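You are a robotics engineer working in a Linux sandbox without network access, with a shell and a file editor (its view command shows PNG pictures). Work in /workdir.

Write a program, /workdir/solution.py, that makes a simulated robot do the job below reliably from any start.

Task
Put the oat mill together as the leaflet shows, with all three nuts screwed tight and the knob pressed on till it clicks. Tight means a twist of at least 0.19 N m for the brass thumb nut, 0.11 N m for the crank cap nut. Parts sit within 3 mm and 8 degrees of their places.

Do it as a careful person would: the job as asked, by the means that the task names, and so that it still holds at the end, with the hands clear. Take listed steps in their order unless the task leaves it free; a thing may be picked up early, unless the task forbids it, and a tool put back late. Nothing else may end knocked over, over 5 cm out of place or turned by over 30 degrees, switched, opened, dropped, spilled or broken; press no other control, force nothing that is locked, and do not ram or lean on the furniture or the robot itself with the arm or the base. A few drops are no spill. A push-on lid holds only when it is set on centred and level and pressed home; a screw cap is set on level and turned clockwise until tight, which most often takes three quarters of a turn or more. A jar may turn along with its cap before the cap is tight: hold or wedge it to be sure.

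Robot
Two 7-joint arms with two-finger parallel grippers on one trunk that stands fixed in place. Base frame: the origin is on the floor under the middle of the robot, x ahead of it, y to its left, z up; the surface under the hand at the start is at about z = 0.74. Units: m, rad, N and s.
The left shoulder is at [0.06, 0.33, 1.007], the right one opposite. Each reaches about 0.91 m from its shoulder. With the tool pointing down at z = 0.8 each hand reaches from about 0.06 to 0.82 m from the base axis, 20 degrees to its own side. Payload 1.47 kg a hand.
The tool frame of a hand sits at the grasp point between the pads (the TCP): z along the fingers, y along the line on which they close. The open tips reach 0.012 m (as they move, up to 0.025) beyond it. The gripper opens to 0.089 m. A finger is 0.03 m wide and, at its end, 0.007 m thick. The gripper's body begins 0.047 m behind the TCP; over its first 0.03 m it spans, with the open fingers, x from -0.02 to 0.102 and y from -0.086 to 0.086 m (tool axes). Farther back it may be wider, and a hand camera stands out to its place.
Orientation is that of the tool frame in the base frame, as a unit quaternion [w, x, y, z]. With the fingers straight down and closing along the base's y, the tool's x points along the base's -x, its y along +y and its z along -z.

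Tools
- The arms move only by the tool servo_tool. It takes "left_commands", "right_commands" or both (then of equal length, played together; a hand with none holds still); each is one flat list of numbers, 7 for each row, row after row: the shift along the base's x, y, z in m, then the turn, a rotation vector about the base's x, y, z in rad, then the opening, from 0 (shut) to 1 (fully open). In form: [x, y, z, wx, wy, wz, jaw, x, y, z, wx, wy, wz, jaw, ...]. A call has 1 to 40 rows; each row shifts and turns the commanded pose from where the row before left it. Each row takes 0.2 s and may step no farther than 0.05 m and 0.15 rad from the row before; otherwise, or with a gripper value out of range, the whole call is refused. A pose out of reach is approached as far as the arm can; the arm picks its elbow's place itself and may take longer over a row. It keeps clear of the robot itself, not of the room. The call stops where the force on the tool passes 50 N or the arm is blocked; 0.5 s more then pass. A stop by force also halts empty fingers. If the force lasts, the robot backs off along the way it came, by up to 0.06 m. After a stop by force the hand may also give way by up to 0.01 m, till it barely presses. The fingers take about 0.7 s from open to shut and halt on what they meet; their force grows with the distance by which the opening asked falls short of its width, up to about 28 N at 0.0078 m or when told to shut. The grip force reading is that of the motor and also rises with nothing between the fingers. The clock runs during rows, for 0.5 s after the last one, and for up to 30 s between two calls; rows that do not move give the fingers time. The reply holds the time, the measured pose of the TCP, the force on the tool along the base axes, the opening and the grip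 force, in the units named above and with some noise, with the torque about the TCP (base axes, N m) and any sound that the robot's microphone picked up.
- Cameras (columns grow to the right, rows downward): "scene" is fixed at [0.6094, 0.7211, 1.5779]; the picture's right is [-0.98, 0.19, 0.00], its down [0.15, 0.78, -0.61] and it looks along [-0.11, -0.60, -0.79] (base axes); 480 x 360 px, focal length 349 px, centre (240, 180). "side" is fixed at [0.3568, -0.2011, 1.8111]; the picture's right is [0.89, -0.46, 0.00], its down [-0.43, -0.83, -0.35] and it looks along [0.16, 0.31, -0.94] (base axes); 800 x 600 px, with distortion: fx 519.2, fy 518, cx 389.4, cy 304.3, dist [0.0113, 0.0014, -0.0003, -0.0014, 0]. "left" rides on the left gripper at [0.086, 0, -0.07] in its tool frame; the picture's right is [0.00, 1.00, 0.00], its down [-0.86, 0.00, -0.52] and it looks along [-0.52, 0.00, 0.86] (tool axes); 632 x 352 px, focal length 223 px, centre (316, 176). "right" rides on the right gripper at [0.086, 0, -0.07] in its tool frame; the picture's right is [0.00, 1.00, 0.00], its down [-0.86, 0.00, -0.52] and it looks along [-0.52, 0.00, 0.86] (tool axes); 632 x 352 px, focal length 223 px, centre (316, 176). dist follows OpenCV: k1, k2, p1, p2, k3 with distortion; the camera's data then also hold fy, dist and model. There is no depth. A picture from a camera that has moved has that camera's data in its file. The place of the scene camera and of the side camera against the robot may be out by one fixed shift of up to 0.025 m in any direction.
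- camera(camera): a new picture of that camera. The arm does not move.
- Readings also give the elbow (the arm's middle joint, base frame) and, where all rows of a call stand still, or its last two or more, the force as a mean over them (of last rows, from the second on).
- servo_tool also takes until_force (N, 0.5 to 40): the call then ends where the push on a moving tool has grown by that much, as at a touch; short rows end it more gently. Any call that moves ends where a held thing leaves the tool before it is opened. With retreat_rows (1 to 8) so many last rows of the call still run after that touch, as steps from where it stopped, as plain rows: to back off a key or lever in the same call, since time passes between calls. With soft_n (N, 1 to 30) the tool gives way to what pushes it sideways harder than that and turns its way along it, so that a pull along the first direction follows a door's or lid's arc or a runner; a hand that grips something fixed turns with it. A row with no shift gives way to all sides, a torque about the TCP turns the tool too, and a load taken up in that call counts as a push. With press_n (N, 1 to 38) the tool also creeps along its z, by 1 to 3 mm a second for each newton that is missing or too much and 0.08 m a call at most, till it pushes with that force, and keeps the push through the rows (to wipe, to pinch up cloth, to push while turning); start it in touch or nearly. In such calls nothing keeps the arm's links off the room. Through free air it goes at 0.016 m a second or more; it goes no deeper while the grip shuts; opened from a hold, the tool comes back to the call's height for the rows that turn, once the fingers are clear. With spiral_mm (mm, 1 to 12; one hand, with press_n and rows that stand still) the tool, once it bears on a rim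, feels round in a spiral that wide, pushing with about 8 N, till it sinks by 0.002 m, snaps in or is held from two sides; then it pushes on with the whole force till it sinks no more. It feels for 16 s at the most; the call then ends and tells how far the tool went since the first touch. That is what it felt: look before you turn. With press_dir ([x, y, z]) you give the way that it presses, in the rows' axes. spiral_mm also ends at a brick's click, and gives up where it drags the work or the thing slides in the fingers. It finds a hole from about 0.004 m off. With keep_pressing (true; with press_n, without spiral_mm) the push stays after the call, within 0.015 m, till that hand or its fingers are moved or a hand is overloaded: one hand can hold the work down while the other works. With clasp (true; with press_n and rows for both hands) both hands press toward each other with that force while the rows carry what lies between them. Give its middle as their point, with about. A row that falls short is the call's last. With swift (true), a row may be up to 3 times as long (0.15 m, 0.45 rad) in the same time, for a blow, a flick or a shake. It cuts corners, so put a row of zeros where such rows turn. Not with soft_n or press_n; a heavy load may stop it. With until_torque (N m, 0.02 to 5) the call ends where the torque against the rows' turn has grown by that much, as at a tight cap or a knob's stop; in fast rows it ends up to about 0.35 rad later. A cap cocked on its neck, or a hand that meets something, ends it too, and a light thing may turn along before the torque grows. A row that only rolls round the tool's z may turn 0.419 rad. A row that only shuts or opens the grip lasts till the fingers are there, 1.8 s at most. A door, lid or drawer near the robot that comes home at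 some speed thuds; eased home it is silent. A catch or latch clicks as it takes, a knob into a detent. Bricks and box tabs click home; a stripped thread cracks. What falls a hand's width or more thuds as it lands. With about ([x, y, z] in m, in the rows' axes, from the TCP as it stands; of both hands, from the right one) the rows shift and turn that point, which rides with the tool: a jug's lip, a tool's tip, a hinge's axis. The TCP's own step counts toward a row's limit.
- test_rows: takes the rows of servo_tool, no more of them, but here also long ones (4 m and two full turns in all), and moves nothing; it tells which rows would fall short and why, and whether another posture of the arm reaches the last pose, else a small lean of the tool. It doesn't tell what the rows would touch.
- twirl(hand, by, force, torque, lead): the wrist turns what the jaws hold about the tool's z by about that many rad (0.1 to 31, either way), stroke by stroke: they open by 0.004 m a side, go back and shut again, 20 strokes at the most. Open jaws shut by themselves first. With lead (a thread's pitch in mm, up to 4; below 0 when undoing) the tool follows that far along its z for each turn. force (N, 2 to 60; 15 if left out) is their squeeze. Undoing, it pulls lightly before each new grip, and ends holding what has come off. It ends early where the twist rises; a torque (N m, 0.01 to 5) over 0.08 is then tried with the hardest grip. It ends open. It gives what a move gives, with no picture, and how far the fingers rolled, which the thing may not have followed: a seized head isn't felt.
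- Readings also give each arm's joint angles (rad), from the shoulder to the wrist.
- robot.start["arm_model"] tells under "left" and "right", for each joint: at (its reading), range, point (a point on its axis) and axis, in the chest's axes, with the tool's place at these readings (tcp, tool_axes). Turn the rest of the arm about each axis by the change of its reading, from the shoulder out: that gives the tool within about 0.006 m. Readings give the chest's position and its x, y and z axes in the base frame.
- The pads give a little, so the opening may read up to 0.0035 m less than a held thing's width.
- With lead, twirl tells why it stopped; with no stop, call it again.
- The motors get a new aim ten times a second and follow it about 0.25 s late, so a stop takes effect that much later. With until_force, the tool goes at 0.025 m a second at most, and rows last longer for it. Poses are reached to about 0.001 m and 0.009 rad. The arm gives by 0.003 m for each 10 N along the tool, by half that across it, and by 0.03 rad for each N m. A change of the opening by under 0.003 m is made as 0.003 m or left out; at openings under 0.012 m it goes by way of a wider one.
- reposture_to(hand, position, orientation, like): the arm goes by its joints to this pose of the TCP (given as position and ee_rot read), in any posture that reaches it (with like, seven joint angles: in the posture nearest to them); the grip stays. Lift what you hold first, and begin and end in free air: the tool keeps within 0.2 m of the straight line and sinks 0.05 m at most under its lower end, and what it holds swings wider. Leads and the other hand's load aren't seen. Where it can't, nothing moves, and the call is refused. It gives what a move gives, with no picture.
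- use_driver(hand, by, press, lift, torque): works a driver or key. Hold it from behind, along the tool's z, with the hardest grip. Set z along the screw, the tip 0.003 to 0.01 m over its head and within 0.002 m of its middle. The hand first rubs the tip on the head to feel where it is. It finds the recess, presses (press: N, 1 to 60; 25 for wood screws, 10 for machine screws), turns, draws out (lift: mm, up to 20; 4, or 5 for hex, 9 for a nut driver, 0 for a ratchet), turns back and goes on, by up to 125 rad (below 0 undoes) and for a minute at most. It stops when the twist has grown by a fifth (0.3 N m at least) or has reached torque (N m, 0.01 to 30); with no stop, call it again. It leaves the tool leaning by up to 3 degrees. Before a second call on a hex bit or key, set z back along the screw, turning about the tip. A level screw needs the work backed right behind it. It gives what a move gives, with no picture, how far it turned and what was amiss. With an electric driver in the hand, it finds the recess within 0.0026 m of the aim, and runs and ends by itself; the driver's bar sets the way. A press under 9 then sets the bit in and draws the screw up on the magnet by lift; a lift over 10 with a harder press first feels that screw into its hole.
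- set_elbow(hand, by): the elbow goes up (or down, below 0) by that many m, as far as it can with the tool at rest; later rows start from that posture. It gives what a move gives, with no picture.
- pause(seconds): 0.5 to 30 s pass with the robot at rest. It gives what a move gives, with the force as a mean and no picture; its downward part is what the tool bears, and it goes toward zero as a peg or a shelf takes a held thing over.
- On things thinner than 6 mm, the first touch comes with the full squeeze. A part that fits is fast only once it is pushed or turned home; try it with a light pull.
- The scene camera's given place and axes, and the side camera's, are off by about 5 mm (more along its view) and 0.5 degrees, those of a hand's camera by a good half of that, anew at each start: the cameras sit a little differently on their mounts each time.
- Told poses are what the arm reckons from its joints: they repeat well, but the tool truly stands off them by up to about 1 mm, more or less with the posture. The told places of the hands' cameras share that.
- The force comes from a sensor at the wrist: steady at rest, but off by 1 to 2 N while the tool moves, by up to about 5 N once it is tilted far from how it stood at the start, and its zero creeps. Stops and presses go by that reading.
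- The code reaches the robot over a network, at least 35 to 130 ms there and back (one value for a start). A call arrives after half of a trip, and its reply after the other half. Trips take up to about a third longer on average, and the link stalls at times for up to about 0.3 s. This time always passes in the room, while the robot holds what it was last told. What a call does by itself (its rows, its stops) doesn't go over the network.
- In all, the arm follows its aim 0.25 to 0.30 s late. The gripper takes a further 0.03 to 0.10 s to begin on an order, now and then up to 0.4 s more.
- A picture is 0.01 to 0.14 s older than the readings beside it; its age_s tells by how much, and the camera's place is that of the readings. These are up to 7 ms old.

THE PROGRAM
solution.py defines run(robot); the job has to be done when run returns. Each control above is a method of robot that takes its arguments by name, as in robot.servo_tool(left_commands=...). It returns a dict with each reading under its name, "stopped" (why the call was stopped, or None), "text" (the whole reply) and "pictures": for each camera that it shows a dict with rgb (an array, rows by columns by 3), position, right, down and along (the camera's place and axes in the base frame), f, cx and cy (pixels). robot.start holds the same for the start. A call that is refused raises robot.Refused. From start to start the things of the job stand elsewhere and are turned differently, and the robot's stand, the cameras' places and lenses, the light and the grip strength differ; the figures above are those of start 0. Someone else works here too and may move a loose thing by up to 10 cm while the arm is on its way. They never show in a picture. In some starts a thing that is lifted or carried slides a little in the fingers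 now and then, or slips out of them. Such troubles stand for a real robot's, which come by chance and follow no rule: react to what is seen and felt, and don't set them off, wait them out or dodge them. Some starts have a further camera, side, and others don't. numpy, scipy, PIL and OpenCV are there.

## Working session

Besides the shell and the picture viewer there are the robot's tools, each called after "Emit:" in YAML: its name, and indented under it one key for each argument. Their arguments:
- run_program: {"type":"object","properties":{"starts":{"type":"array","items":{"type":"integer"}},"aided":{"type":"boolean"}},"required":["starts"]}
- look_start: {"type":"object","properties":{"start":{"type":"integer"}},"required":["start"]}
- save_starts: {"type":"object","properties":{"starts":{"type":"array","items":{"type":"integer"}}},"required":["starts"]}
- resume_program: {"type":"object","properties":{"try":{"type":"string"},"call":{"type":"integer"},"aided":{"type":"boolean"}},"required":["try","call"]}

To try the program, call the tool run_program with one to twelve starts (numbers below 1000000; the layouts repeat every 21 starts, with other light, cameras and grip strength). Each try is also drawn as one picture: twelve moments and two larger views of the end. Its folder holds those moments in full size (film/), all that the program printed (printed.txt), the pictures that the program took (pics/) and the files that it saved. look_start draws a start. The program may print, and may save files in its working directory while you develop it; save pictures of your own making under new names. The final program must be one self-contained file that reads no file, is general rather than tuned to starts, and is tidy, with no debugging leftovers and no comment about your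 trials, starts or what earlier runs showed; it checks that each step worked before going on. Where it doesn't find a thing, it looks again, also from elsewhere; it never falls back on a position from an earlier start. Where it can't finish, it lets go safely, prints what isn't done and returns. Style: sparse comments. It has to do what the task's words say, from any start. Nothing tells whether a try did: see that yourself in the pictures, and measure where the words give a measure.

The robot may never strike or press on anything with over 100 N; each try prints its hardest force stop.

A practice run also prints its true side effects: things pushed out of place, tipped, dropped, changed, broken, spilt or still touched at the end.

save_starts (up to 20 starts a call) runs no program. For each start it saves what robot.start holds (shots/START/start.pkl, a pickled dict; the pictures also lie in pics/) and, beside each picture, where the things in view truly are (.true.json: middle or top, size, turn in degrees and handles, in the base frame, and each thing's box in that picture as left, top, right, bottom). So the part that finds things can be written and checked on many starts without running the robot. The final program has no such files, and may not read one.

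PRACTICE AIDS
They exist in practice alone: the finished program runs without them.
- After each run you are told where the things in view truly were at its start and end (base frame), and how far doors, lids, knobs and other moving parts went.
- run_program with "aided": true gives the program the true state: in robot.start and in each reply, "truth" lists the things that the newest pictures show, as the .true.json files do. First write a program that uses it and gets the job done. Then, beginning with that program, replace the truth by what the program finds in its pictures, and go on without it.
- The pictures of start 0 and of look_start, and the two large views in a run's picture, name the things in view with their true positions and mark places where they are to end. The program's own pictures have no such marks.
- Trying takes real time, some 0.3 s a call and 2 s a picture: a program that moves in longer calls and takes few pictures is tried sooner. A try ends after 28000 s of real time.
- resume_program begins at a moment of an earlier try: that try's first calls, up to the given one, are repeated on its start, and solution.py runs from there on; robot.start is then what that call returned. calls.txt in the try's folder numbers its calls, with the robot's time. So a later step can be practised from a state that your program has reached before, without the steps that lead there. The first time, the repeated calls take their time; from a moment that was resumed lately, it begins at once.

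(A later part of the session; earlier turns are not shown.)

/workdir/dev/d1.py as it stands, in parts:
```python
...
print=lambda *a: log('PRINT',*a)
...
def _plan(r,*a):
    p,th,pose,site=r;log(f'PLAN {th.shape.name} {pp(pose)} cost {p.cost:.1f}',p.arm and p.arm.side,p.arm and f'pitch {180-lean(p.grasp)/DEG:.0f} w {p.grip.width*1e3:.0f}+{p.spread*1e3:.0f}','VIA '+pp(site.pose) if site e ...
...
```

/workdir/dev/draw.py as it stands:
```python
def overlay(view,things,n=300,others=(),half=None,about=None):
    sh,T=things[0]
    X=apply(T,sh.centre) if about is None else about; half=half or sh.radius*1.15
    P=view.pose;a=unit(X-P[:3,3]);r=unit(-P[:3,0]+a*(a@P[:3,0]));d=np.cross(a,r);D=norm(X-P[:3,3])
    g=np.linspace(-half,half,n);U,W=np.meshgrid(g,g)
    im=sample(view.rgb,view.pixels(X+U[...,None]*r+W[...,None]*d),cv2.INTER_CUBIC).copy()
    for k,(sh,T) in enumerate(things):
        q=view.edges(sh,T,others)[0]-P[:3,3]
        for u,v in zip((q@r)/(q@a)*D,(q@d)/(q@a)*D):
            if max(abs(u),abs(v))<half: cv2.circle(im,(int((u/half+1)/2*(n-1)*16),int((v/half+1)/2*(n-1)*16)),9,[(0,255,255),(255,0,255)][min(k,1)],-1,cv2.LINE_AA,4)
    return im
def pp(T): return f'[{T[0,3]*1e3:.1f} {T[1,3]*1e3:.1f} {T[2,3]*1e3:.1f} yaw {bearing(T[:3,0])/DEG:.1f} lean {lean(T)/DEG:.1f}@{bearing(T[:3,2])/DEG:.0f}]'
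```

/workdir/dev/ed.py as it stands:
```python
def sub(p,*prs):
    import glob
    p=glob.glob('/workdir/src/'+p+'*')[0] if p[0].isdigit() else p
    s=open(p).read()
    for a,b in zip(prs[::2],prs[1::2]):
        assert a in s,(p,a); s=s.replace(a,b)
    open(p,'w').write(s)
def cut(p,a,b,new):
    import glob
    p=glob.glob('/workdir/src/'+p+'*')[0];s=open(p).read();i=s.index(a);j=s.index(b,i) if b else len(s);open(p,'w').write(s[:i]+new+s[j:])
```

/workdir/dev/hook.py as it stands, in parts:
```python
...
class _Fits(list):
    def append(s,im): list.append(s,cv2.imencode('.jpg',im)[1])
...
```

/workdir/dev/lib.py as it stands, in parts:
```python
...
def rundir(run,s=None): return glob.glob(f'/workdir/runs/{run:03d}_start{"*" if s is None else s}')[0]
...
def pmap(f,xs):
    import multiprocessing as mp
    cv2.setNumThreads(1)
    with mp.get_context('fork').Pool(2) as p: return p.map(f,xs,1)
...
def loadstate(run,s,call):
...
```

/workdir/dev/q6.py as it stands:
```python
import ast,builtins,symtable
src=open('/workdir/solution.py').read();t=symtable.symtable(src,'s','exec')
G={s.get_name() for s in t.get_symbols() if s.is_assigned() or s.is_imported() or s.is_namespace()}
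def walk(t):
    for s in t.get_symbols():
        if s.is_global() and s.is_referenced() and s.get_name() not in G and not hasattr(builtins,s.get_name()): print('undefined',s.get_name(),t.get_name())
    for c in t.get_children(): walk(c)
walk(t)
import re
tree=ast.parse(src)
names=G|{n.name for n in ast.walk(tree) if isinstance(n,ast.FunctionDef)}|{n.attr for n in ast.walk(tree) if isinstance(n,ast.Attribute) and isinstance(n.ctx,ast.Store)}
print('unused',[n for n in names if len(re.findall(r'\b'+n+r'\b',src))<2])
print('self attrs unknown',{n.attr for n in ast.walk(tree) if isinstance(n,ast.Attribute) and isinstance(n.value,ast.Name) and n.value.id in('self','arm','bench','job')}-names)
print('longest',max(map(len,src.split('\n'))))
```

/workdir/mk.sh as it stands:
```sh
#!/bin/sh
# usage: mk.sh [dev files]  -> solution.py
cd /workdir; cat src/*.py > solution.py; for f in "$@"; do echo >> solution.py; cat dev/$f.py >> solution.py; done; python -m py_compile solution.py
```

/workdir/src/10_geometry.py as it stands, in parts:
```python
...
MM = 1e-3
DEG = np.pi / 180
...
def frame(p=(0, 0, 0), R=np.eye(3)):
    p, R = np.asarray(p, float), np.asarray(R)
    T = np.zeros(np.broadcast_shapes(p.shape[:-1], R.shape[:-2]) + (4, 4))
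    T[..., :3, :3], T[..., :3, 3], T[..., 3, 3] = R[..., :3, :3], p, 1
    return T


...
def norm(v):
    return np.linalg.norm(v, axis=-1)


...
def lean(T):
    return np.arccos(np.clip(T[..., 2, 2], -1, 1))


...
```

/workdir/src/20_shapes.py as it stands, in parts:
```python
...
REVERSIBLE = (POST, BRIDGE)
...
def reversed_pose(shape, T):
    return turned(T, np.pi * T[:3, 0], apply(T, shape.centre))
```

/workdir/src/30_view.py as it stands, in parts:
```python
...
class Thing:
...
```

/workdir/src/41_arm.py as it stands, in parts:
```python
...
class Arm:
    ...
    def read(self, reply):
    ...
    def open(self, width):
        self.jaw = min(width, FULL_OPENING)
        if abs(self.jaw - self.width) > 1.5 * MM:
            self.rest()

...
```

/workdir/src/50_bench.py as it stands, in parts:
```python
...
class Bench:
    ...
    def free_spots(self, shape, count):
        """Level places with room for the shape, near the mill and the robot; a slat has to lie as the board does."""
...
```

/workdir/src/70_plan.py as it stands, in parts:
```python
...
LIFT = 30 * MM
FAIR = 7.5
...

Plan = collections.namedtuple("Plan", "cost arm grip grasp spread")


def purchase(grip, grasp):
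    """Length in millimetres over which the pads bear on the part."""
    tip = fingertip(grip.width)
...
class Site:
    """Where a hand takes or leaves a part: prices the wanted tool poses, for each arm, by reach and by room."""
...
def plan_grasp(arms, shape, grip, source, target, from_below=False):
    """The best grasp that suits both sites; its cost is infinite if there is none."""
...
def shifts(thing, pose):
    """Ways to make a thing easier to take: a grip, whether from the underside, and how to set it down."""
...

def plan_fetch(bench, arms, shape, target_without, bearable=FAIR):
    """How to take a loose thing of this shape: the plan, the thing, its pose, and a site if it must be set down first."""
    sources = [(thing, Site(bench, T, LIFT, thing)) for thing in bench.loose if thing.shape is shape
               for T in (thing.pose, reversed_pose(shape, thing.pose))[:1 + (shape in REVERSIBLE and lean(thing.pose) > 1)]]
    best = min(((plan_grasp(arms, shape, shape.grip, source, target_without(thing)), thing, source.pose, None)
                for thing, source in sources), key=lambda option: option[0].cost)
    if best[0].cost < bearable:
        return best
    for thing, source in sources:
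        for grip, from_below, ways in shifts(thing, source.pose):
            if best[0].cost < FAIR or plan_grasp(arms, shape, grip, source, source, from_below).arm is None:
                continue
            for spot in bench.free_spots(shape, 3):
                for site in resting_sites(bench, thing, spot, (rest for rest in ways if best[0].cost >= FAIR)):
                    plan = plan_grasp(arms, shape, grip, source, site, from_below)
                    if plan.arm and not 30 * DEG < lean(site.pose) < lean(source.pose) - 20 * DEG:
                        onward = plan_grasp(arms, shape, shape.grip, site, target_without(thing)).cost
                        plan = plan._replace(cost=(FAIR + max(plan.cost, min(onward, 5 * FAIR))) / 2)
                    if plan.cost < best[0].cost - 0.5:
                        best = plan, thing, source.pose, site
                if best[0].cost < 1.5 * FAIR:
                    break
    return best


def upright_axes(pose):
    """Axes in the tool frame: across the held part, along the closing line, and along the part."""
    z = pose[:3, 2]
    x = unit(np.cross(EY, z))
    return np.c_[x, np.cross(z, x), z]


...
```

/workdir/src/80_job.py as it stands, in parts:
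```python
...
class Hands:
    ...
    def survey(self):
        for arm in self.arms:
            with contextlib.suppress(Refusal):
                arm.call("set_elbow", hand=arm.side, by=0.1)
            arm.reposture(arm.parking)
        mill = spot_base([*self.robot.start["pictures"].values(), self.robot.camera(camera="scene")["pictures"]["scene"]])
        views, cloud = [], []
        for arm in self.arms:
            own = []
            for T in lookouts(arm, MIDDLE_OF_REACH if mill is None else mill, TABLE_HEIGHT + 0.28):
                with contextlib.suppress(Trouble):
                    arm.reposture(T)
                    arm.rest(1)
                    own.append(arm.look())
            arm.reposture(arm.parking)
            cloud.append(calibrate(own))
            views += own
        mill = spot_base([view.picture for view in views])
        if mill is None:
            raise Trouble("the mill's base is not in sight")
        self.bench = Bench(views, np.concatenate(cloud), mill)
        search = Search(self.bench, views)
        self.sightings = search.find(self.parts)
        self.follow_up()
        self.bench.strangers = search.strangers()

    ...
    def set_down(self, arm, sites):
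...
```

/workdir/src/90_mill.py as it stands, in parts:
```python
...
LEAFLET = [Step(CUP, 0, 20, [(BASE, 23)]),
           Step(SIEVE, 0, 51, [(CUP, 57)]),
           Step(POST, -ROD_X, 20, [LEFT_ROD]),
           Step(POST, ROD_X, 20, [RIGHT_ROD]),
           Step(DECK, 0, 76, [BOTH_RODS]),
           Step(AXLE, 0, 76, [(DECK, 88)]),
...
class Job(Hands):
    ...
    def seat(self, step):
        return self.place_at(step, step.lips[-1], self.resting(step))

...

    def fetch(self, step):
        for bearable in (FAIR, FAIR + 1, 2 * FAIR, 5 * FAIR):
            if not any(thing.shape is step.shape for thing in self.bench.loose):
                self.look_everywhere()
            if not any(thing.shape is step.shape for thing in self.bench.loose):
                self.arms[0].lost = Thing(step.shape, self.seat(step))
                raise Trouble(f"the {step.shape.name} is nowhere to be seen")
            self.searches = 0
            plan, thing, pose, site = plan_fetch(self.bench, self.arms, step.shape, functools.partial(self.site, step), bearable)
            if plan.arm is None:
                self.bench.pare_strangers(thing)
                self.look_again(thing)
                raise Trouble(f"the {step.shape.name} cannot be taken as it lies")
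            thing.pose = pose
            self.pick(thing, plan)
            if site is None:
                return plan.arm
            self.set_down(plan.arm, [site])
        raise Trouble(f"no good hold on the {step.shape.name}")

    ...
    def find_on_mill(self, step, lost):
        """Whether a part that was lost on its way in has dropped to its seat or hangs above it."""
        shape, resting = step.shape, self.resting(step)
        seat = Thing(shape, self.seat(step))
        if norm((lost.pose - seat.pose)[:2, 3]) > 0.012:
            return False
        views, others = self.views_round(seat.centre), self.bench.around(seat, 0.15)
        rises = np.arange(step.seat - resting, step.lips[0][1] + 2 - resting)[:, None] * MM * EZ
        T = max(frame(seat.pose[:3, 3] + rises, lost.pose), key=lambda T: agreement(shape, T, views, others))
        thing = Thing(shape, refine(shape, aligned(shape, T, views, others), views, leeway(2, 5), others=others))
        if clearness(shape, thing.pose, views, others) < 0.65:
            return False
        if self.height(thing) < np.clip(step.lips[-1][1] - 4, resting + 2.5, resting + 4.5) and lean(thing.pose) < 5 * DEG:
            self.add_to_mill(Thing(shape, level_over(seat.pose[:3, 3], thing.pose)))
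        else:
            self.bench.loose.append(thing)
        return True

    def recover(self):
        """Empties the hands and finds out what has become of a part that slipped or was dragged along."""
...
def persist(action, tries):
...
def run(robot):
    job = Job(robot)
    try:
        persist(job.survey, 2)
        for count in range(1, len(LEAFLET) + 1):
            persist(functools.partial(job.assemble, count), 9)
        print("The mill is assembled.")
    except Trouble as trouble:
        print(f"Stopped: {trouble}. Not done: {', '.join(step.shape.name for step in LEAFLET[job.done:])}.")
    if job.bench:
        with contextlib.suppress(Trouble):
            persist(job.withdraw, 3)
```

```bash
cd /workdir; show(){ f=runs/039_start$1/log.txt; n=$(grep -n "$2" $f </dev/null | head -1 | cut -d: -f1); s=$(head -$n $f | grep -n "^STEP" | tail -1 | cut -d: -f1); sed -n "$s,$((n+${3:-8}))p" $f | grep -v -E "repos|servo [0-9]+ \[.*\]  -> .*w88" | cut -c1-${4:-170}; }; echo 135; show 135 "ring burr does not" 12 | grep -v "^  load" | tail -48; echo; echo 141; show 141 "cup does not" 12 | grep -v "^  load" | head -60
```

```text
135
  #503 768s l servo 5 [ 0.   0.  -2.7] {'until_force': 4.8} -> [581.7  -4.3 883.5] F [-1.  -0.1  0.3] w42.3 M [ 0.03 -0.11  0.1 ] {'stopped': "stopped in row 3 (left hand
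  PROBING z96.0 [0.8 2.8 1.9] push [] next [0.6 1.9 3. ]
  #504 769s l servo 2 [-0.3 -0.9  2. ] {'until_force': 10} -> [580.9  -5.3 885.6] F [-1.  -0.3 -1. ] w42.3 M [ 0.05 -0.12  0.1 ]  
  #505 771s l servo 6 [ 0.   0.  -3.9] {'until_force': 4.8} -> [582.   -5.6 883.7] F [-1.1 -0.3  2.8] w42.3 M [ 0.05 -0.12  0.1 ]  
  PROBING z96.2 [1.2 1.5 2.9] push [] next [0.3 2.8 5. ]
  #506 772s l servo 2 [-1.   1.2  4.1] {'until_force': 10} -> [580.1  -3.8 885.2] F [-0.6 -0.4 -0.9] w42.3 M [ 0.08 -0.07  0.08]  
  #507 774s l servo 6 [ 0.   0.  -3.5] {'until_force': 4.8} -> [580.5  -4.  883.9] F [-1.8  0.1  3.2] w42.3 M [ 0.13 -0.01  0.1 ]  
  PROBING z96.4 [-0.2  3.2  5.2] push [] next [0.3 2.2 0. ]
  #508 775s l servo 2 [ 0.8 -0.8  3.7] {'until_force': 10} -> [581.1  -4.5 885.5] F [-0.7 -0.3 -1.1] w42.3 M [ 0.05 -0.09  0.09]  
  #509 777s l servo 6 [ 0.   0.  -3.8] {'until_force': 4.8} -> [581.3  -4.7 883.5] F [-0.9 -0.2  2. ] w42.3 M [ 0.05 -0.09  0.09]  
  PROBING z96.0 [0.3 2.4 0.4] push [] next [ 0.   0.3 -3. ]
  #510 778s l servo 2 [-0.1 -2.   3.4] {'until_force': 10} -> [581.4  -6.8 885. ] F [-0.9 -0.2 -0.7] w42.3 M [ 0.05 -0.1   0.11]  
  #511 780s l servo 6 [ 0.   0.  -3.3] {'until_force': 4.8} -> [581.2  -7.4 884.5] F [-0.8  0.   2.8] w42.3 M [ 0.02 -0.1   0.09]  
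  PROBING z97.1 [ 0.2 -0.4 -2.6] push [] next [-1.4  0.3  0. ]
  #512 781s l servo 3 [-1.5  0.6  4.3] {'until_force': 10} -> [578.9  -6.4 885.8] F [-0.9 -0.5 -1.1] w42.3 M [ 0.07 -0.12  0.11]  
  #513 783s l servo 6 [ 0.   0.  -4.1] {'until_force': 4.8} -> [580.   -6.7 884.1] F [-1.1 -0.1  2.8] w42.3 M [ 0.04 -0.12  0.1 ]  
  PROBING z96.6 [-0.9  0.4  0.1] push [] next [-0.3 -1.1  1. ]
  #514 784s l servo 2 [ 0.7 -1.5  3.7] {'until_force': 10} -> [579.8  -7.5 885.8] F [-0.9 -0.2 -1. ] w42.3 M [ 0.04 -0.12  0.1 ]  
  #515 785s l servo 6 [ 0.   0.  -4.1] {'until_force': 4.8} -> [580.7  -8.1 884.9] F [-1.2 -0.1  4.1] w42.3 M [ 0.04 -0.13  0.1 ] {'stopped': "stopped in row 5 (left hand
  PROBING z97.5 [-0.1 -1.   1. ] push [] next [ 0.   1.9 -2. ]
  #516 786s l servo 2 [0.5 3.  2. ] {'until_force': 10} -> [581.6  -5.1 886.6] F [-0.7 -0.4 -1. ] w42.3 M [ 0.06 -0.09  0.1 ]  
  #517 788s l servo 7 [ 0.   0.  -4.9] {'until_force': 4.8} -> [581.7  -5.2 884. ] F [-0.8 -1.3  2.9] w42.3 M [ 0.12 -0.15  0.1 ]  
  PROBING z96.6 [ 0.6  1.6 -2.1] push [] next [-1.1  2.8  1. ]
  #518 790s l servo 3 [-1.8  0.9  4. ] {'until_force': 10} -> [579.3  -3.6 885.7] F [-0.9 -0.4 -0.9] w42.3 M [ 0.08 -0.12  0.1 ]  
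  #519 792s l servo 6 [ 0.  0. -4.] {'until_force': 4.8} -> [579.4  -4.  883.7] F [-1.3 -0.3  2.4] w42.3 M [ 0.11 -0.08  0.11]  
  PROBING z96.3 [-1.7  2.9  0.9] push [] next [-0.3  3.   1. ]
  #520 793s l servo 2 [ 1.3 -0.   3.7] {'until_force': 10} -> [581.   -4.  885.4] F [-0.9 -0.1 -1.2] w42.3 M [ 0.02 -0.11  0.1 ]  
  #521 794s l servo 6 [ 0.   0.  -3.7] {'until_force': 4.8} -> [581.2  -4.4 883.2] F [-0.6 -1.2  1.3] w42.3 M [ 0.03 -0.1   0.1 ]  
  PROBING z95.8 [0.2 2.5 0.9] push [] next [1.4 0.  0. ]
  #522 796s l servo 2 [ 1.2 -2.6  3.2] {'until_force': 10} -> [581.7  -6.4 884.7] F [-0.6 -0.2 -0.9] w42.3 M [ 0.05 -0.08  0.08]  
  #523 797s l servo 5 [ 0.  0. -3.] {'until_force': 4.8} -> [582.4  -6.8 884.5] F [-0.9 -0.1  2.8] w42.3 M [ 0.06 -0.13  0.11]  
  PROBING z97.1 [1.4 0.1 0.1] push [] next [-0.3  1.7  1. ]
  #524 798s l servo 3 [-1.7  1.4  4.3] {'until_force': 10} -> [580.2  -5.4 886.8] F [-0.8 -0.1 -0.7] w42.3 M [ 0.05 -0.09  0.1 ]  
  #525 801s l servo 7 [ 0.   0.  -5.1] {'until_force': 4.8} -> [580.7  -5.4 883.4] F [-0.9 -0.2  3.2] w42.3 M [ 0.03 -0.11  0.1 ]  
  PROBING z96.0 [-0.3  1.5  0.9] push [] next [-0.6  2.8  2. ]
  #526 802s l servo 2 [-0.3  1.1  4. ] {'until_force': 10} -> [579.6  -4.  885.2] F [-0.8 -0.3 -0.9] w42.3 M [ 0.06 -0.11  0.1 ]  
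  #527 804s l servo 6 [ 0.   0.  -3.5] {'until_force': 4.8} -> [579.9  -4.7 883.8] F [-1.8  0.5  3.2] w42.3 M [ 0.14 -0.04  0.1 ]  
  PROBING z96.4 [-1.   2.2  1.8] push [] next [ 0.8  0.6 -2. ]
  #528 805s l servo 3 [ 2.1 -1.8  3.9] {'until_force': 10} -> [582.3  -6.4 885.8] F [-0.8 -0.3 -0.8] w42.3 M [ 0.07 -0.11  0.1 ]  
  #529 807s l servo 6 [ 0.   0.  -4.1] {'until_force': 4.8} -> [582.2  -6.  884.3] F [-0.8 -0.4  3. ] w42.3 M [ 0.06 -0.09  0.11]  
PRINT Trying again: the ring burr does not go in.
STEP 7 ring burr call 529
  #530 809s l servo 6 [  0.   0. 150.]  -> [ 581.6   -5.9 1031.9] F [-0.9 -0.1 -0.8] w42.3  
  #532 817s l servo 10 [   0.    0. -225.]  -> [452.3  21.1 806.5] F [ 1.   0.3 -2.2] w42.3  
  #534 820s l servo 17 [ -0.    0.1 -24. ] {'until_force': 3} -> [452.5  21.3 788.1] F [ 1.3  0.4 -1.2] w42.3 M [0.04 0.2  0.13] {'stopped': "stopped in row 15 (left hand
  #535 822s l servo 3 [0. 0. 0.]  -> [452.5  21.3 788.1] F [ 1.3  0.3 -1.3] w51.9  
  #536 824s l servo 5 [-0.1 -0.  30. ]  -> [452.3  22.  818.1] F [ 1.3  0.2 -1.3] w51.9  
  #538 826s l servo 2 [ 0.  0. 50.]  -> [452.5  21.5 868.4] F [ 1.6  0.4 -1.6] w51.9  

141
STEP 0 flour cup call 97
PLAN flour cup [767.4 432.0 750.7 yaw 25.8 lean 6.9@43] cost 0.9 left pitch 20 w 54+16  cpu 85
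  #103 174s l servo 3 [0. 0. 0.]  -> [791.5 384.7 840.2] F [ 0.   0.1 -0.3] w70.0  
  #104 175s l servo 3 [-35.9  34.8   0.3]  -> [755.8 419.2 840.7] F [ 0.3 -0.2 -0.1] w70.0  
  here spacer post pick [33, 34] 1.17 1.7 
  here flour cup pick [32, 33, 34] 1.02 0.9 
  here spacer post pick [32, 33, 34] 1.23 1.2 
  fit0 pick flour cup v[32, 33, 34] [768.1 432.6 751.3 yaw 25.8 lean 7.2@51] moved [0.6 0.9 0.6] [-0.9 -0.5  0.1] ag 0.50
  #106 176s l servo 1 [  3.2   5.  -18.8]  -> [758.9 424.3 822.1] F [ 0.1 -0.1 -0.2] w70.0  
  #107 180s l servo 12 [  6.5   6.1 -39. ] {'until_force': 6} -> [765.6 431.2 783.5] F [ 0.2 -0.2  0. ] w70.0 M [0.01 0.05 0.01]  
  fit1 pick flour cup v[32, 33, 34, 35] [768.5 432.3 751.5 yaw 25.8 lean 7.2@58] moved [ 0.1 -0.1  0.2] [-0.5 -0.6  0.1] ag 0.36
  #109 181s l servo 3 [0. 0. 0.]  -> [765.5 431.  783.5] F [ 0.4 -0.2  0. ] w52.8  
  fit2 fit_load flour cup v[36] [-4.3 0.4 31.9 yaw 21.2 lean 160.1@-0] moved [-0.2  0.4 -0.1] [-0.1  0.1  0.1] ag 0.38
  #111 184s l servo 7 [ 0.  0. 30.]  -> [765.1 431.  813.9] F [ 0.3 -0.2 -0.8] w52.8  
  #113 186s l servo 8 [  0.   0. 200.]  -> [ 765.7  430.8 1013.4] F [ 0.2 -0.2 -1.1] w52.8  
  #115 191s l servo 2 [  0.   0. -25.]  -> [677.  139.7 973.3] F [ 0.3 -0.2 -0.8] w52.8  
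  #117 192s l servo 5 [  -0.2 -100.    -0. ]  -> [675.7  39.2 972.4] F [ 0.1 -0.2 -0.8] w52.8  
  fit3 fit base v[38, 39] [683.0 88.9 747.4 yaw -90.1 lean 0.0@80] moved [ 0.3 -0.2 -0.8] [-0.   0.   0.1] ag 0.59
  #119 194s l servo 1 [ 0.  0. 17.]  -> [675.6  39.4 989.5] F [ 0.5 -0.2 -1.1] w52.8  
  #120 196s l servo 10 [   0.4   49.7 -175. ]  -> [676.   89.  814.1] F [ 0.3 -0.2 -0.6] w52.8  
  #121 198s l servo 3 [0. 0. 0.]  -> [676.1  89.2 814.4] F [ 0.2 -0.2 -0.5] w52.8  
  sunk flour cup 34.7 for 35 off [0. 0.]
  fit4 locate base v[38, 39, 40] [682.6 89.1 748.2 yaw -90.2 lean 0.0@68] moved [-0.3  0.2 -0. ] [-0.  0. -0.] ag 0.59
  #123 200s l servo 2 [-0.4  0.2 -0.3]  -> [676.1  89.1 814.9] F [ 0.2 -0.1 -0.4] w52.8  
  #124 202s l servo 11 [  0.    0.  -12.2] {'until_force': 4.8} -> [676.2  89.8 805.3] F [-1.4  0.7  3.2] w52.8 M [0.01 0.1  0.01]  
  PROBING z24.9 [0.5 0.2 0.2] push [] next [-0.3 -0.3  0. ]
  #126 204s l servo 3 [-0.9 -0.5  5.1] {'until_force': 10} -> [675.2  89.2 807.5] F [ 0.  -0.1 -0.6] w52.8 M [0.   0.02 0.01]  
  #127 206s l servo 7 [ 0.   0.  -4.8] {'until_force': 4.8} -> [675.6  89.4 805.1] F [-0.6  0.4  2.8] w52.8 M [0.01 0.09 0.02]  
  PROBING z24.7 [-0.1 -0.2  0.2] push [] next [-0.6  0.5  0. ]
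  #128 207s l servo 3 [-0.5  0.7  4.6] {'until_force': 10} -> [674.5  90.4 807.3] F [ 0.1 -0.2 -0.7] w52.8 M [0.03 0.02 0.01]  
  #129 209s l servo 6 [ 0.   0.  -4.7] {'until_force': 4.8} -> [675.1  89.9 805. ] F [-0.8  0.7  2.8] w52.8 M [0.04 0.05 0.01]  
  PROBING z24.6 [-0.6  0.4  0.2] push [] next [0.  1.1 0. ]
  #130 210s l servo 3 [0.5 0.8 4.6] {'until_force': 10} -> [674.9  91.  807.2] F [ 0.3 -0.1 -0.7] w52.8 M [0.   0.05 0.  ]  
  #131 212s l servo 6 [ 0.   0.  -4.5] {'until_force': 4.8} -> [675.4  90.4 805.1] F [-0.8 -0.   2.8] w52.8 M [0.03 0.07 0.  ]  
  PROBING z24.7 [-0.3  0.8  0.2] push [] next [-1.1 -0.5  0. ]
  #132 214s l servo 3 [-0.9 -1.4  4.7] {'until_force': 10} -> [674.2  89.2 807.2] F [ 0.3  0.  -0.5] w52.8 M [-0.01  0.06 -0.01]  
  #133 215s l servo 6 [ 0.   0.  -4.5] {'until_force': 4.8} -> [674.5  89.4 804.8] F [-0.7  0.4  2.8] w52.8 M [0.03 0.11 0.  ]  
  PROBING z24.4 [-1.3 -0.2  0.2] push [] next [-0.3 -1.1  0. ]
  #134 217s l servo 2 [ 0.8 -0.9  4.2] {'until_force': 10} -> [675.3  88.4 807.7] F [ 0.3  0.  -0.6] w52.8 M [-0.01  0.04  0.  ]  
  #135 218s l servo 7 [ 0.   0.  -5.1] {'until_force': 4.8} -> [674.8  88.8 804.9] F [-0.3  0.5 -0.2] w52.8 M [0.02 0.07 0.01] {'stopped': "stopped in row 4 (left hand): 
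  PROBING z24.5 [-1.  -0.7  0.2] push [] next [ 0.6 -0.8  0. ]
  #136 219s l servo 2 [1.3 0.  2. ] {'until_force': 10} -> [676.2  88.2 807.5] F [ 0.3 -0.2 -0.6] w52.8 M [0.02 0.05 0.01]  
  #137 221s l servo 7 [ 0.   0.  -4.9] {'until_force': 4.8} -> [676.7  88.1 805.9] F [-1.7  0.3  4.1] w52.8 M [0.   0.04 0.  ] {'stopped': "stopped in row 6 (left hand): 
  PROBING z25.6 [ 1.4 -1.6 -0.3] push [] next [-1.4  0.8  0. ]
  #138 222s l servo 2 [-2.5  2.3  2.1] {'until_force': 10} -> [673.8  90.4 808. ] F [ 0.2 -0.2 -0.6] w52.8 M [0.02 0.03 0.01]  
  #139 224s l servo 7 [ 0.   0.  -5.4] {'until_force': 4.8} -> [674.4  90.5 804.7] F [-0.4  0.3  2.8] w52.8 M [0.04 0.12 0.01]  
  PROBING z24.3 [-1.2  0.8  0.2] push [] next [-2.2  0.3  0. ]
  #140 225s l servo 2 [-1.  -0.6  4.1] {'until_force': 10} -> [672.9  89.3 807. ] F [ 0.3 -0.1 -0.7] w52.8 M [0.01 0.05 0.01]  
  #141 227s l servo 6 [ 0.   0.  -4.4] {'until_force': 4.8} -> [673.4  89.3 804.8] F [-0.6  0.2  2.5] w52.4 M [0.05 0.11 0.01]  
  PROBING z24.4 [-2.2 -0.4  0.2] push [] next [ 1.1 -0.3  0. ]
  #142 228s l servo 3 [3.3 0.  4.5] {'until_force': 10} -> [676.6  90.  806.7] F [ 0.1 -0.3 -0.7] w52.4 M [0.03 0.02 0.01]  
  #143 230s l servo 6 [ 0.   0.  -4.1] {'until_force': 4.8} -> [676.5  89.8 805.3] F [-2.8  1.1  3.5] w52.4 M [0.04 0.04 0.01] {'stopped': "stopped in row 5 (left hand): 
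  PROBING z24.9 [0.9 0.1 0.2] push [] next [0.8 1.1 0. ]
  #144 231s l servo 2 [-0.2  1.   2. ] {'until_force': 10} -> [676.4  91.2 806.9] F [ 0.4  0.  -0.6] w52.4 M [0.   0.07 0.  ]  
  #145 233s l servo 6 [ 0.   0.  -4.3] {'until_force': 4.8} -> [676.9  90.6 806. ] F [-0.4  0.7  3.4] w52.4 M [ 0.14 -0.04  0.05]  
  PROBING z25.7 [1.4 1.  0.1] push [] next [-2.2  1.1  0. ]
  #146 234s l servo 3 [-3.5  0.1  5. ] {'until_force': 10} -> [673.1  91.  807.8] F [ 0.2 -0.2 -0.4] w52.4 M [0.03 0.05 0.01]  
  #147 236s l servo 7 [ 0.   0.  -5.2] {'until_force': 4.8} -> [673.4  91.  804.8] F [0.1 0.1 2.6] w52.4 M [0.02 0.12 0.  ]  
  PROBING z24.4 [-2.2  1.3  0.2] push [] next [-1.7  0.3  0. ]
  #148 237s l servo 2 [ 0.6 -1.1  3.9] {'until_force': 10} -> [673.8  89.6 806.9] F [ 0.3 -0.3 -0.7] w52.4 M [0.02 0.05 0.02]  
```

```bash
cd /workdir; f=runs/039_start135/log.txt; a=$(grep -n "^STEP 7" $f | head -1 | cut -d: -f1); b=$(grep -n "^STEP 8" $f | head -1 | cut -d: -f1); sed -n "$a,${b}p" $f | grep -v -E "repos|  #" | cut -c1-170 | awk '/PROBING/{n++; if(n>10&&n<41)next} {print}'; echo; f=runs/039_start141/log.txt; a=$(grep -n "does not go" $f | head -1 | cut -d: -f1); b=$(grep -n "^STEP 2" $f | head -1 | cut -d: -f1); head -$a $f | grep PROBING | tail -28 | cut -c11-36 | tr '\n' ';'; sed -n "$a,${b}p" $f | grep -v -E "repos|  #" | cut -c1-170 | head -40
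```

```text
STEP 7 ring burr call 412
PLAN ring burr [547.5 356.0 747.6 yaw 60.5 lean 19.0@87] cost 6.8 left pitch 30 w 43+16  cpu 104
  here ring burr pick [116, 117, 118] 0.92 0.4 
  here spacer post pick [116, 117, 118] 0.98 0.3 
  fit44 pick ring burr v[116, 117, 118] [547.4 357.3 747.3 yaw 58.7 lean 15.7@82] moved [ 0.1  0.7 -0.1] [ 3.3  0.7 -2.3] ag 0.55
  fit45 pick ring burr v[116, 117, 118, 119] [547.5 357.4 746.7 yaw 58.5 lean 15.1@85] moved [ 0.  -0.  -0.5] [ 0.6 -0.8 -0.1] ag 0.50
  fit46 fit_load ring burr v[120] [-14.7 -0.2 35.7 yaw 12.7 lean 152.1@-0] moved [ 0.6 -0.2  0.6] [-0.   1.2 -0. ] ag 0.43
  load [-14.6 -0.2 35.7 yaw 12.7 lean 152.1@0] v121 ag 0.59/0.75
  load [-14.6 -0.2 35.8 yaw 12.7 lean 152.2@0] v123 ag 0.54/0.75
  fit47 fit base v[122, 123] [582.0 -11.1 748.2 yaw -90.3 lean 0.0@45] moved [ 0.9 -1.6  0.2] [-0.   0.  -0.3] ag 0.68
  sunk ring burr 201.1 for 201 off [0. 0.]
  load [-14.6 -0.3 35.8 yaw 12.7 lean 152.2@0] v124 ag 0.57/0.75
  fit48 locate axle v[122, 123, 124] [581.5 -10.1 824.2 yaw -47.8 lean 0.1@-120] moved [-0.2 -0.1  0. ] [ 0.1 -0.1 -0. ] ag 0.18
  fit49 locate axle v[122, 123, 124] [581.9 -10.9 824.2 yaw -47.8 lean 0.4@124] moved [-0.3  0.5  0. ] [-0.3 -0.2 -0. ] ag 0.20
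  sunk ring burr 174.4 for 174.5 off [0.6 0. ]
  sunk ring burr 108.4 for 108 off [-1.  -0.3]
  load [-14.6 -0.3 35.8 yaw 12.7 lean 152.2@0] v125 ag 0.41/0.75
  fit50 locate burr deck v[122, 123, 124, 125] [582.0 -10.7 824.1 yaw -89.9 lean 0.0@41] moved [ 0.6 -0.7  0. ] [0.  0.  0.1] ag 0.49
  fit51 locate burr deck v[122, 123, 124, 125] [582.0 -10.7 824.1 yaw -89.9 lean 0.0@-39] moved [0.  0.4 0. ] [0.  0.  0.1] ag 0.49
  load [-14.6 -0.3 35.8 yaw 12.7 lean 152.2@0] v126 ag 0.42/0.75
  PROBING z97.2 [ 0.5  0.1 -0. ] push [] next [-0.3 -0.3  0. ]
  PROBING z97.4 [ 0.5 -0.9 -0.1] push [] next [-0.6  0.3  0. ]
  PROBING z96.9 [-0.3  0.3 -0.1] push [] next [-0.8 -0.6  0. ]
  PROBING z97.1 [ 0.7 -0.6  0. ] push [] next [-0.3 -0.3  2. ]
  PROBING z97.2 [-0.8 -0.4  2.1] push [] next [-0.3 -0.6 -2. ]
  PROBING z97.3 [ 0.5 -0.5 -1.8] push [] next [-0.8 -0.3 -2. ]
  PROBING z97.4 [-0.2 -0.8 -1.8] push [] next [0.3 0.  3. ]
  PROBING z96.7 [-0.1 -0.1  3.1] push [] next [0.3 0.8 2. ]
  PROBING z96.7 [0.8 0.7 2. ] push [] next [0.  1.1 0. ]
  PROBING z96.5 [-0.3  0.8  0. ] push [] next [-0.6  1.9  3. ]
PRINT Trying again: the ring burr does not go in.
STEP 7 ring burr call 529
  load [-14.7 -0.3 35.7 yaw 12.7 lean 152.2@0] v127 ag 0.60/0.75
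  fit52 fit base v[128, 129, 130, 131, 132, 133] [581.1 -9.7 748.2 yaw -90.2 lean 0.0@21] moved [-0.9  1.3  0.1] [-0.   0.   0.1] ag 0.49
  fit53 locate cone burr v[128, 129, 130, 131, 132, 133] [581.5 -8.7 839.1 yaw -47.7 lean 0.0@-131] moved [ 0.7 -0.6  0. ] [ 0. -0.  0.] ag 0.36
  fit54 locate cone burr v[128, 129, 130, 131, 132, 133] [581.5 -8.7 839.1 yaw -47.7 lean 0.0@-163] moved [0.4 1.1 0. ] [ 0. -0.  0.] ag 0.36
  here cone burr recover [128, 129, 130, 131, 132, 133] 1.44 0.6 
PLAN ring burr [451.6 24.9 748.3 yaw 89.9 lean 0.0@94] cost 6.6 right pitch 60 w 43+16  cpu 111
  here bridge pick [134] 1.12 1.5 
  here ring burr pick [134] 0.84 2.3 
  fit55 pick ring burr v[134] [454.1 24.9 748.3 yaw 86.4 lean 0.0@-67] moved [2.5 0.  0. ] [ 0.   0.  -3.5] ag 0.51
  fit56 pick ring burr v[134, 135] [453.8 24.6 748.3 yaw 85.9 lean 0.0@-123] moved [-0.3 -0.3  0. ] [ 0.  -0.  -0.6] ag 0.54
  fit57 fit_load ring burr v[136] [-24.2 -0.1 28.2 yaw -95.7 lean 120.1@0] moved [-0.3 -0.1 -0.3] [-0.  0.  0.] ag 0.54
  load [-24.2 -0.1 28.3 yaw -95.7 lean 120.1@0] v137 ag 0.66/0.77
  load [-24.2 -0.1 28.3 yaw -95.7 lean 120.2@0] v139 ag 0.68/0.77
  fit58 fit base v[138, 139] [582.6 -9.9 747.9 yaw -90.3 lean 0.0@-172] moved [ 1.5 -0.2 -0.2] [ 0.  -0.  -0.1] ag 0.53
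  sunk ring burr 200.8 for 201 off [0. 0.]
  load [-24.2 -0.1 28.3 yaw -95.7 lean 120.2@0] v140 ag 0.60/0.77
  fit59 locate axle v[138, 139, 140] [582.7 -9.6 824.2 yaw -47.8 lean 0.6@61] moved [0.7 0.3 0. ] [-0.2  0.5 -0. ] ag 0.25
  fit60 locate axle v[138, 139, 140] [582.7 -9.7 824.2 yaw -47.8 lean 0.5@59] moved [ 0.4  0.7 -0. ] [-0.5  0.3 -0. ] ag 0.25
  sunk ring burr 175.1 for 174.5 off [-0.8 -0.2]
  sunk ring burr 107.7 for 108 off [0.7 0.5]
  load [-24.2 -0.1 28.3 yaw -95.7 lean 120.2@0] v141 ag 0.61/0.77
  fit61 locate burr deck v[138, 139, 140, 141] [582.5 -9.2 824.1 yaw -90.0 lean 0.0@164] moved [-0.1  0.4  0. ] [-0.  -0.  -0.1] ag 0.42
  fit62 locate burr deck v[138, 139, 140, 141] [582.5 -9.2 824.1 yaw -90.0 lean 0.0@143] moved [-0.   0.8  0. ] [-0.  -0.  -0.1] ag 0.42
  sunk ring burr 91.9 for 91.0 off [-0.4 -0.4]
  sunk ring burr 91.9 for 96.0 off [0. 0.]
  sunk ring burr 87.9 for 82.0 off [0.8 0.5]
  here ring burr confirm [142] 0.96 0.7 
STEP 8 hopper call 583

z25.3 [-0.3  1.5 -0.1] pus;z25.2 [ 1.   1.3 -0.1] pus;z25.2 [ 0.6 -0.3 -0.1] pus;z25.4 [-1.3 -1.4 -0.1] pus;z25.3 [ 2.4 -1.6 -0.1] pus;z25.1 [ 0.5 -1.9 -0.1] pus;z25.3 [ 0.8  1.9 -0.1] pus;z25.1 [ 0.   1.6 -0.1] pus;z25.2 [ 2.9 -0.9 -0.1] pus;z25.0 [ 1.9 -1.6 -0.1] pus;z25.1 [ 2.8  0.9 -0.1] pus;z25.2 [ 1.1 -0.7 -0.1] pus;z24.9 [-0.3 -2.  -0.1] pus;z25.1 [-1.5 -1.1 -0.1] pus;z25.0 [ 0.1  2.  -0.1] pus;z24.9 [-0.4  0.9 -0.1] pus;z24.9 [ 2.7  0.1 -0.1] pus;z24.9 [-0.4 -0.4 -0.1] pus;z24.8 [ 2.   1.6 -0.1] pus;z25.0 [-1.1 -1.5 -0.1] pus;z24.8 [ 1.5 -1.7 -0.1] pus;z24.7 [-2.1  0.  -0.1] pus;z24.9 [ 0.4 -2.1 -0.1] pus;z24.7 [-1.1  1.9 -0.1] pus;z24.8 [ 1.9 -0.2 -0.1] pus;z24.6 [-1.7 -0.8 -0.1] pus;z24.9 [ 0.3  2.1 -0.1] pus;z24.9 [-0.5 -1.7 -0.1] pus;PRINT Trying again: the flour cup does not go in.
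STEP 0 flour cup call 282
  load [-5.2 0.4 30.7 yaw 21.1 lean 155.6@-0] v43 ag 0.43/0.73
PLAN flour cup [643.4 364.5 748.7 yaw -149.9 lean 0.0@89] cost 0.4 left pitch 0 w 54+16  cpu 89
  here flour cup pick [44] 0.71 0.7 
  fit5 pick flour cup v[44] [642.1 361.4 748.7 yaw -149.9 lean 0.0@-153] moved [-1.3 -3.1  0. ] [ 0. -0.  0.] ag 0.55
  fit6 pick flour cup v[44, 45] [642.2 361.6 748.8 yaw -149.9 lean 0.0@-165] moved [0.1 0.2 0.1] [-0. -0. -0.] ag 0.43
  fit7 fit_load flour cup v[46] [-0.3 0.2 28.1 yaw 20.0 lean 179.8@-2] moved [-0.2  0.2 -0.2] [-0.  -0.1 -0. ] ag 0.43
  load [-0.3 0.2 28.1 yaw 20.1 lean 179.8@-5] v47 ag 0.66/0.77
  load [-0.3 0.2 28.1 yaw 20.3 lean 179.7@-8] v49 ag 0.67/0.77
  fit8 fit base v[48, 49] [683.0 89.0 749.0 yaw -90.2 lean 0.0@141] moved [ 0.4 -0.1  0.7] [-0. -0. -0.] ag 0.53
  sunk flour cup 35.4 for 35 off [0. 0.]
  load [-0.3 0.2 28.1 yaw 20.4 lean 179.7@-11] v50 ag 0.72/0.77
  fit9 locate base v[48, 49, 50] [683.1 89.3 748.2 yaw -90.2 lean 0.0@-141] moved [0.1 0.3 0. ] [ 0. -0.  0.] ag 0.53
  sunk flour cup 23.1 for 23.0 off [0.2 0.3]
  sunk flour cup 23.1 for 28.0 off [0. 0.]
  sunk flour cup 20.6 for 14.0 off [0.1 0. ]
  here flour cup confirm [51] 1.19 1.0 
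STEP 1 flour sieve call 316
PLAN flour sieve [488.0 218.2 748.7 yaw 180.0 lean 0.0@-92] cost 2.9 left pitch 0 w 54+16  cpu 91
  here flour sieve pick [52] 1.33 0.8 
  here hopper pick [52] 0.71 0.9 
  fit10 pick flour sieve v[52] [487.7 218.9 748.7 yaw 180.0 lean 0.0@-95] moved [-0.3  0.7  0. ] [ 0. -0. -0.] ag 0.58
  fit11 pick flour sieve v[52, 53] [487.7 218.8 748.7 yaw 180.0 lean 0.0@-86] moved [-0.  -0.1  0.1] [0. 0. 0.] ag 0.65
  fit12 fit_load flour sieve v[54] [-0.5 0.1 30.6 yaw 89.8 lean 179.9@11] moved [-0.3  0.1 -0.2] [ 0.  0. -0.] ag 0.54
  load [-0.5 0.1 30.6 yaw 89.9 lean 179.9@10] v55 ag 0.69/0.79
  load [-0.5 0.1 30.6 yaw 89.9 lean 179.9@8] v57 ag 0.55/0.79
  fit13 fit base v[56, 57] [682.6 89.1 748.4 yaw -90.2 lean 0.0@124] moved [-0.5 -0.2  0.1] [-0.  0. -0.] ag 0.46
  sunk flour sieve 68.9 for 69 off [0. 0.]
  load [-0.5 0.1 30.6 yaw 89.9 lean 179.9@7] v58 ag 0.54/0.79
  fit14 locate flour cup v[56, 57, 58] [683.2 87.8 768.3 yaw -150.3 lean 0.0@31] moved [ 0.6 -1.3  0. ] [ 0. -0. -0.] ag 0.59
  fit15 locate flour cup v[56, 57, 58] [683.2 87.8 768.3 yaw -150.3 lean 0.0@-128] moved [ 0.6 -1.3  0. ] [ 0. -0.  0.] ag 0.58
  sunk flour sieve 54.2 for 54.0 off [0.2 0.3]
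  sunk flour sieve 54.2 for 59.0 off [0. 0.]
  sunk flour sieve 51.3 for 45.0 off [-0.2 -0.7]
  here flour sieve confirm [59] 1.52 1.2 
STEP 2 spacer post call 343
```

```bash
cd /workdir/dev; cat ed.py; cat > e45.py <<'E'
from ed import *
cut('70','def plan_fetch(','def upright_axes','''def is_free(arms, thing, site):
    """Whether there is a fair grasp by which the thing can be lifted there."""
    return any(plan_grasp(arms, thing.shape, grip, site, site, from_below).cost < FAIR
               for grip, from_below, _ in shifts(thing, thing.pose))


def plan_shift(bench, arms, sources, target_without, best=NO_WAY):
    """The best way to move one of the things to a free place first, unless the given way is as good."""
    for thing, source in sources:
        shape = thing.shape
        for grip, from_below, ways in shifts(thing, source.pose):
            if best.plan.cost < FAIR or plan_grasp(arms, shape, grip, source, source, from_below).arm is None:
                continue
            for spot in bench.free_spots(shape, 3):
                for site in resting_sites(bench, thing, spot, (rest for rest in ways if best.plan.cost >= FAIR)):
                    plan = plan_grasp(arms, shape, grip, source, site, from_below)
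                    if plan.arm and not 30 * DEG < lean(site.pose) < lean(source.pose) - 20 * DEG:
                        onward = plan_grasp(arms, shape, shape.grip, site, target_without(thing)).cost
                        plan = plan._replace(cost=(FAIR + max(plan.cost, min(onward, 5 * FAIR))) / 2)
                    if plan.cost < best.plan.cost - 0.5:
                        best = Way(plan, thing, source.pose, site)
                if best.plan.cost < 1.5 * FAIR:
                    break
    return best


def plan_fetch(bench, arms, shape, target_without, bearable=FAIR):
    sources = [(thing, Site(bench, T, LIFT, thing)) for thing in bench.loose if thing.shape is shape
               for T in (thing.pose, reversed_pose(shape, thing.pose))[:1 + (shape in REVERSIBLE and lean(thing.pose) > 1)]]
    best = min((Way(plan_grasp(arms, shape, shape.grip, source, target_without(thing)), thing, source.pose, None)
                for thing, source in sources), key=lambda way: way.plan.cost)
    return best if best.plan.cost < bearable else plan_shift(bench, arms, sources, target_without, best)


''')
sub('70','''Plan = collections.namedtuple("Plan", "cost arm grip grasp spread")
''','''Plan = collections.namedtuple("Plan", "cost arm grip grasp spread")
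Way = collections.namedtuple("Way", "plan thing pose site")
Way.__doc__ = "How to take a loose thing at its pose, and the site where it has to be set down first, if any."
NO_WAY = Way(Plan(np.inf, None, None, None, None), None, None, None)
''')
sub('90','''    def fetch(self, step):
''','''    def make_way(self):
        """Moves the parts that the growing mill would shut in to a free place."""
        bench = self.bench
        self.recover()
        mill = [Thing(step.shape, bench.base.pose @ frame(np.array([step.x, 0, step.seat]) * MM)) for step in LEAFLET]
        for thing in [thing for thing in bench.loose if norm(thing.centre - bench.base.centre) < 0.25]:
            turn = max(k for k, part in enumerate(mill) if part.shape is thing.shape)
            if turn <= self.done or thing not in bench.loose:
                continue
            now = Site(bench, thing.pose, LIFT, thing)
            later = Site(bench, thing.pose, LIFT, thing, np.concatenate([part.skin for part in mill[:turn]]))
            if not is_free(self.arms, thing, later) and is_free(self.arms, thing, now):
                way = plan_shift(bench, self.arms, [(thing, now)], functools.partial(Site, bench, mill[turn].pose, LIFT))
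                if way.site:
                    self.pick(thing, way.plan)
                    self.set_down(way.plan.arm, [way.site])

    def fetch(self, step):
''','''        if norm((lost.pose - seat.pose)[:2, 3]) > 0.012:''','''        if lost.shape is not shape or norm((lost.pose - seat.pose)[:2, 3]) > 0.012:''',
'''            persist(functools.partial(job.assemble, count), 9)
''','''            with contextlib.suppress(Trouble):
                persist(job.make_way, 3)
            persist(functools.partial(job.assemble, count), 9)
''')
E
PYTHONPATH=. python e45.py; cat > q14.py <<'E'
from lib import *
import re
def go(a):
    run,s=a;L=open(rundir(run,s)+'/log.txt').read()
    calls=[(int(a),int(b)) for a,b in re.findall(r'STEP (\d+) .* call (\d+)',L)];d=dict(calls[::-1]);out=[];seen=set();cpu=[]
    for k in (0,2,4,6,9,12,15):
        if k not in d: break
        try: J=loadstate(run,s,d[k])
        except Exception as e: return f'{run} {s} {e!r}'
        J.recover=lambda:0
        def pick(th,p):
            if th.shape.name not in seen:
                seen.add(th.shape.name);out.append(f'{run} {s} step {k} {th.shape.name} rel {np.int32((th.centre-J.bench.base.centre)*1e3)} cost {p.cost:.1f} | was '+str(re.findall(f'PLAN {th.shape.name} .* (cost \S+)',L)[:4]))
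        J.pick=pick;J.set_down=lambda a,S: None
        t=time.time();J.make_way();cpu.append(round(time.time()-t))
    return '\n'.join(out+[f'{run} {s} cpu {cpu}']*(max(cpu,default=0)>3))
A=[(r,int(d.split('start')[1])) for r in (39,38,37) for d in sorted(glob.glob(f'/workdir/runs/0{r}_start*')) if 'link' not in d]
print(*filter(None,pmap(go,A)),sep='\n')
E
time timeout 570 python q14.py
```

```text
def sub(p,*prs):
    import glob
    p=glob.glob('/workdir/src/'+p+'*')[0] if p[0].isdigit() else p
    s=open(p).read()
    for a,b in zip(prs[::2],prs[1::2]):
        assert a in s,(p,a); s=s.replace(a,b)
    open(p,'w').write(s)
def cut(p,a,b,new):
    import glob
    p=glob.glob('/workdir/src/'+p+'*')[0];s=open(p).read();i=s.index(a);j=s.index(b,i) if b else len(s);open(p,'w').write(s[:i]+new+s[j:])
39 144 step 0 knob rel [ 99  -5 -69] cost 7.4 | was ['cost inf', 'cost inf', 'cost inf', 'cost inf']
39 144 cpu [6, 5, 5, 7, 8, 8, 9]
38 123 step 0 knob rel [ 98  -5 -69] cost 5.8 | was []
38 123 cpu [6, 6, 12, 8]
38 125 step 0 thumb nut rel [ 92 -39 -75] cost 5.2 | was ['cost 2.7', 'cost 5.1']
38 125 cpu [6, 6, 6, 1, 1, 2, 0]
37 109 cpu [7, 7, 7, 1, 1, 0, 0]
37 110 cpu [5, 5, 5]/workdir/dev/q14.py:13: SyntaxWarning: invalid escape sequence '\S'
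  seen.add(th.shape.name);out.append(f'{run} {s} step {k} {th.shape.name} rel {np.int32((th.centre-J.bench.base.centre)*1e3)} cost {p.cost:.1f} | was '+str(re.findall(f'PLAN {th.shape.name} .* (cost \S+)',L)[:4]))

real	2m12.947s
user	4m16.483s
sys	0m0.618s
```

```bash
cd /workdir; ./mk.sh </dev/null; python dev/q6.py; rm -rf /tmp/src_40; cp -r src /tmp/src_40; cp solution.py /tmp/clean_40.py; cat >> dev/d1.py <<'E'
spy(globals(),'plan_shift',lambda r,*a: sys._getframe(2).f_code.co_name=='make_way' and r.site and (log('PRINT make way'),_plan(r)))
E
./mk.sh draw hook d1 </dev/null; cd /tmp; python - <<'E'
import importlib.util
s=importlib.util.spec_from_file_location('solution','/workdir/solution.py');m=importlib.util.module_from_spec(s);s.loader.exec_module(m);print('ok',m.run)
E
```

```text
unused ['run']
self attrs unknown set()
longest 140
ok <function run at 0x7f4c34c86200>
```

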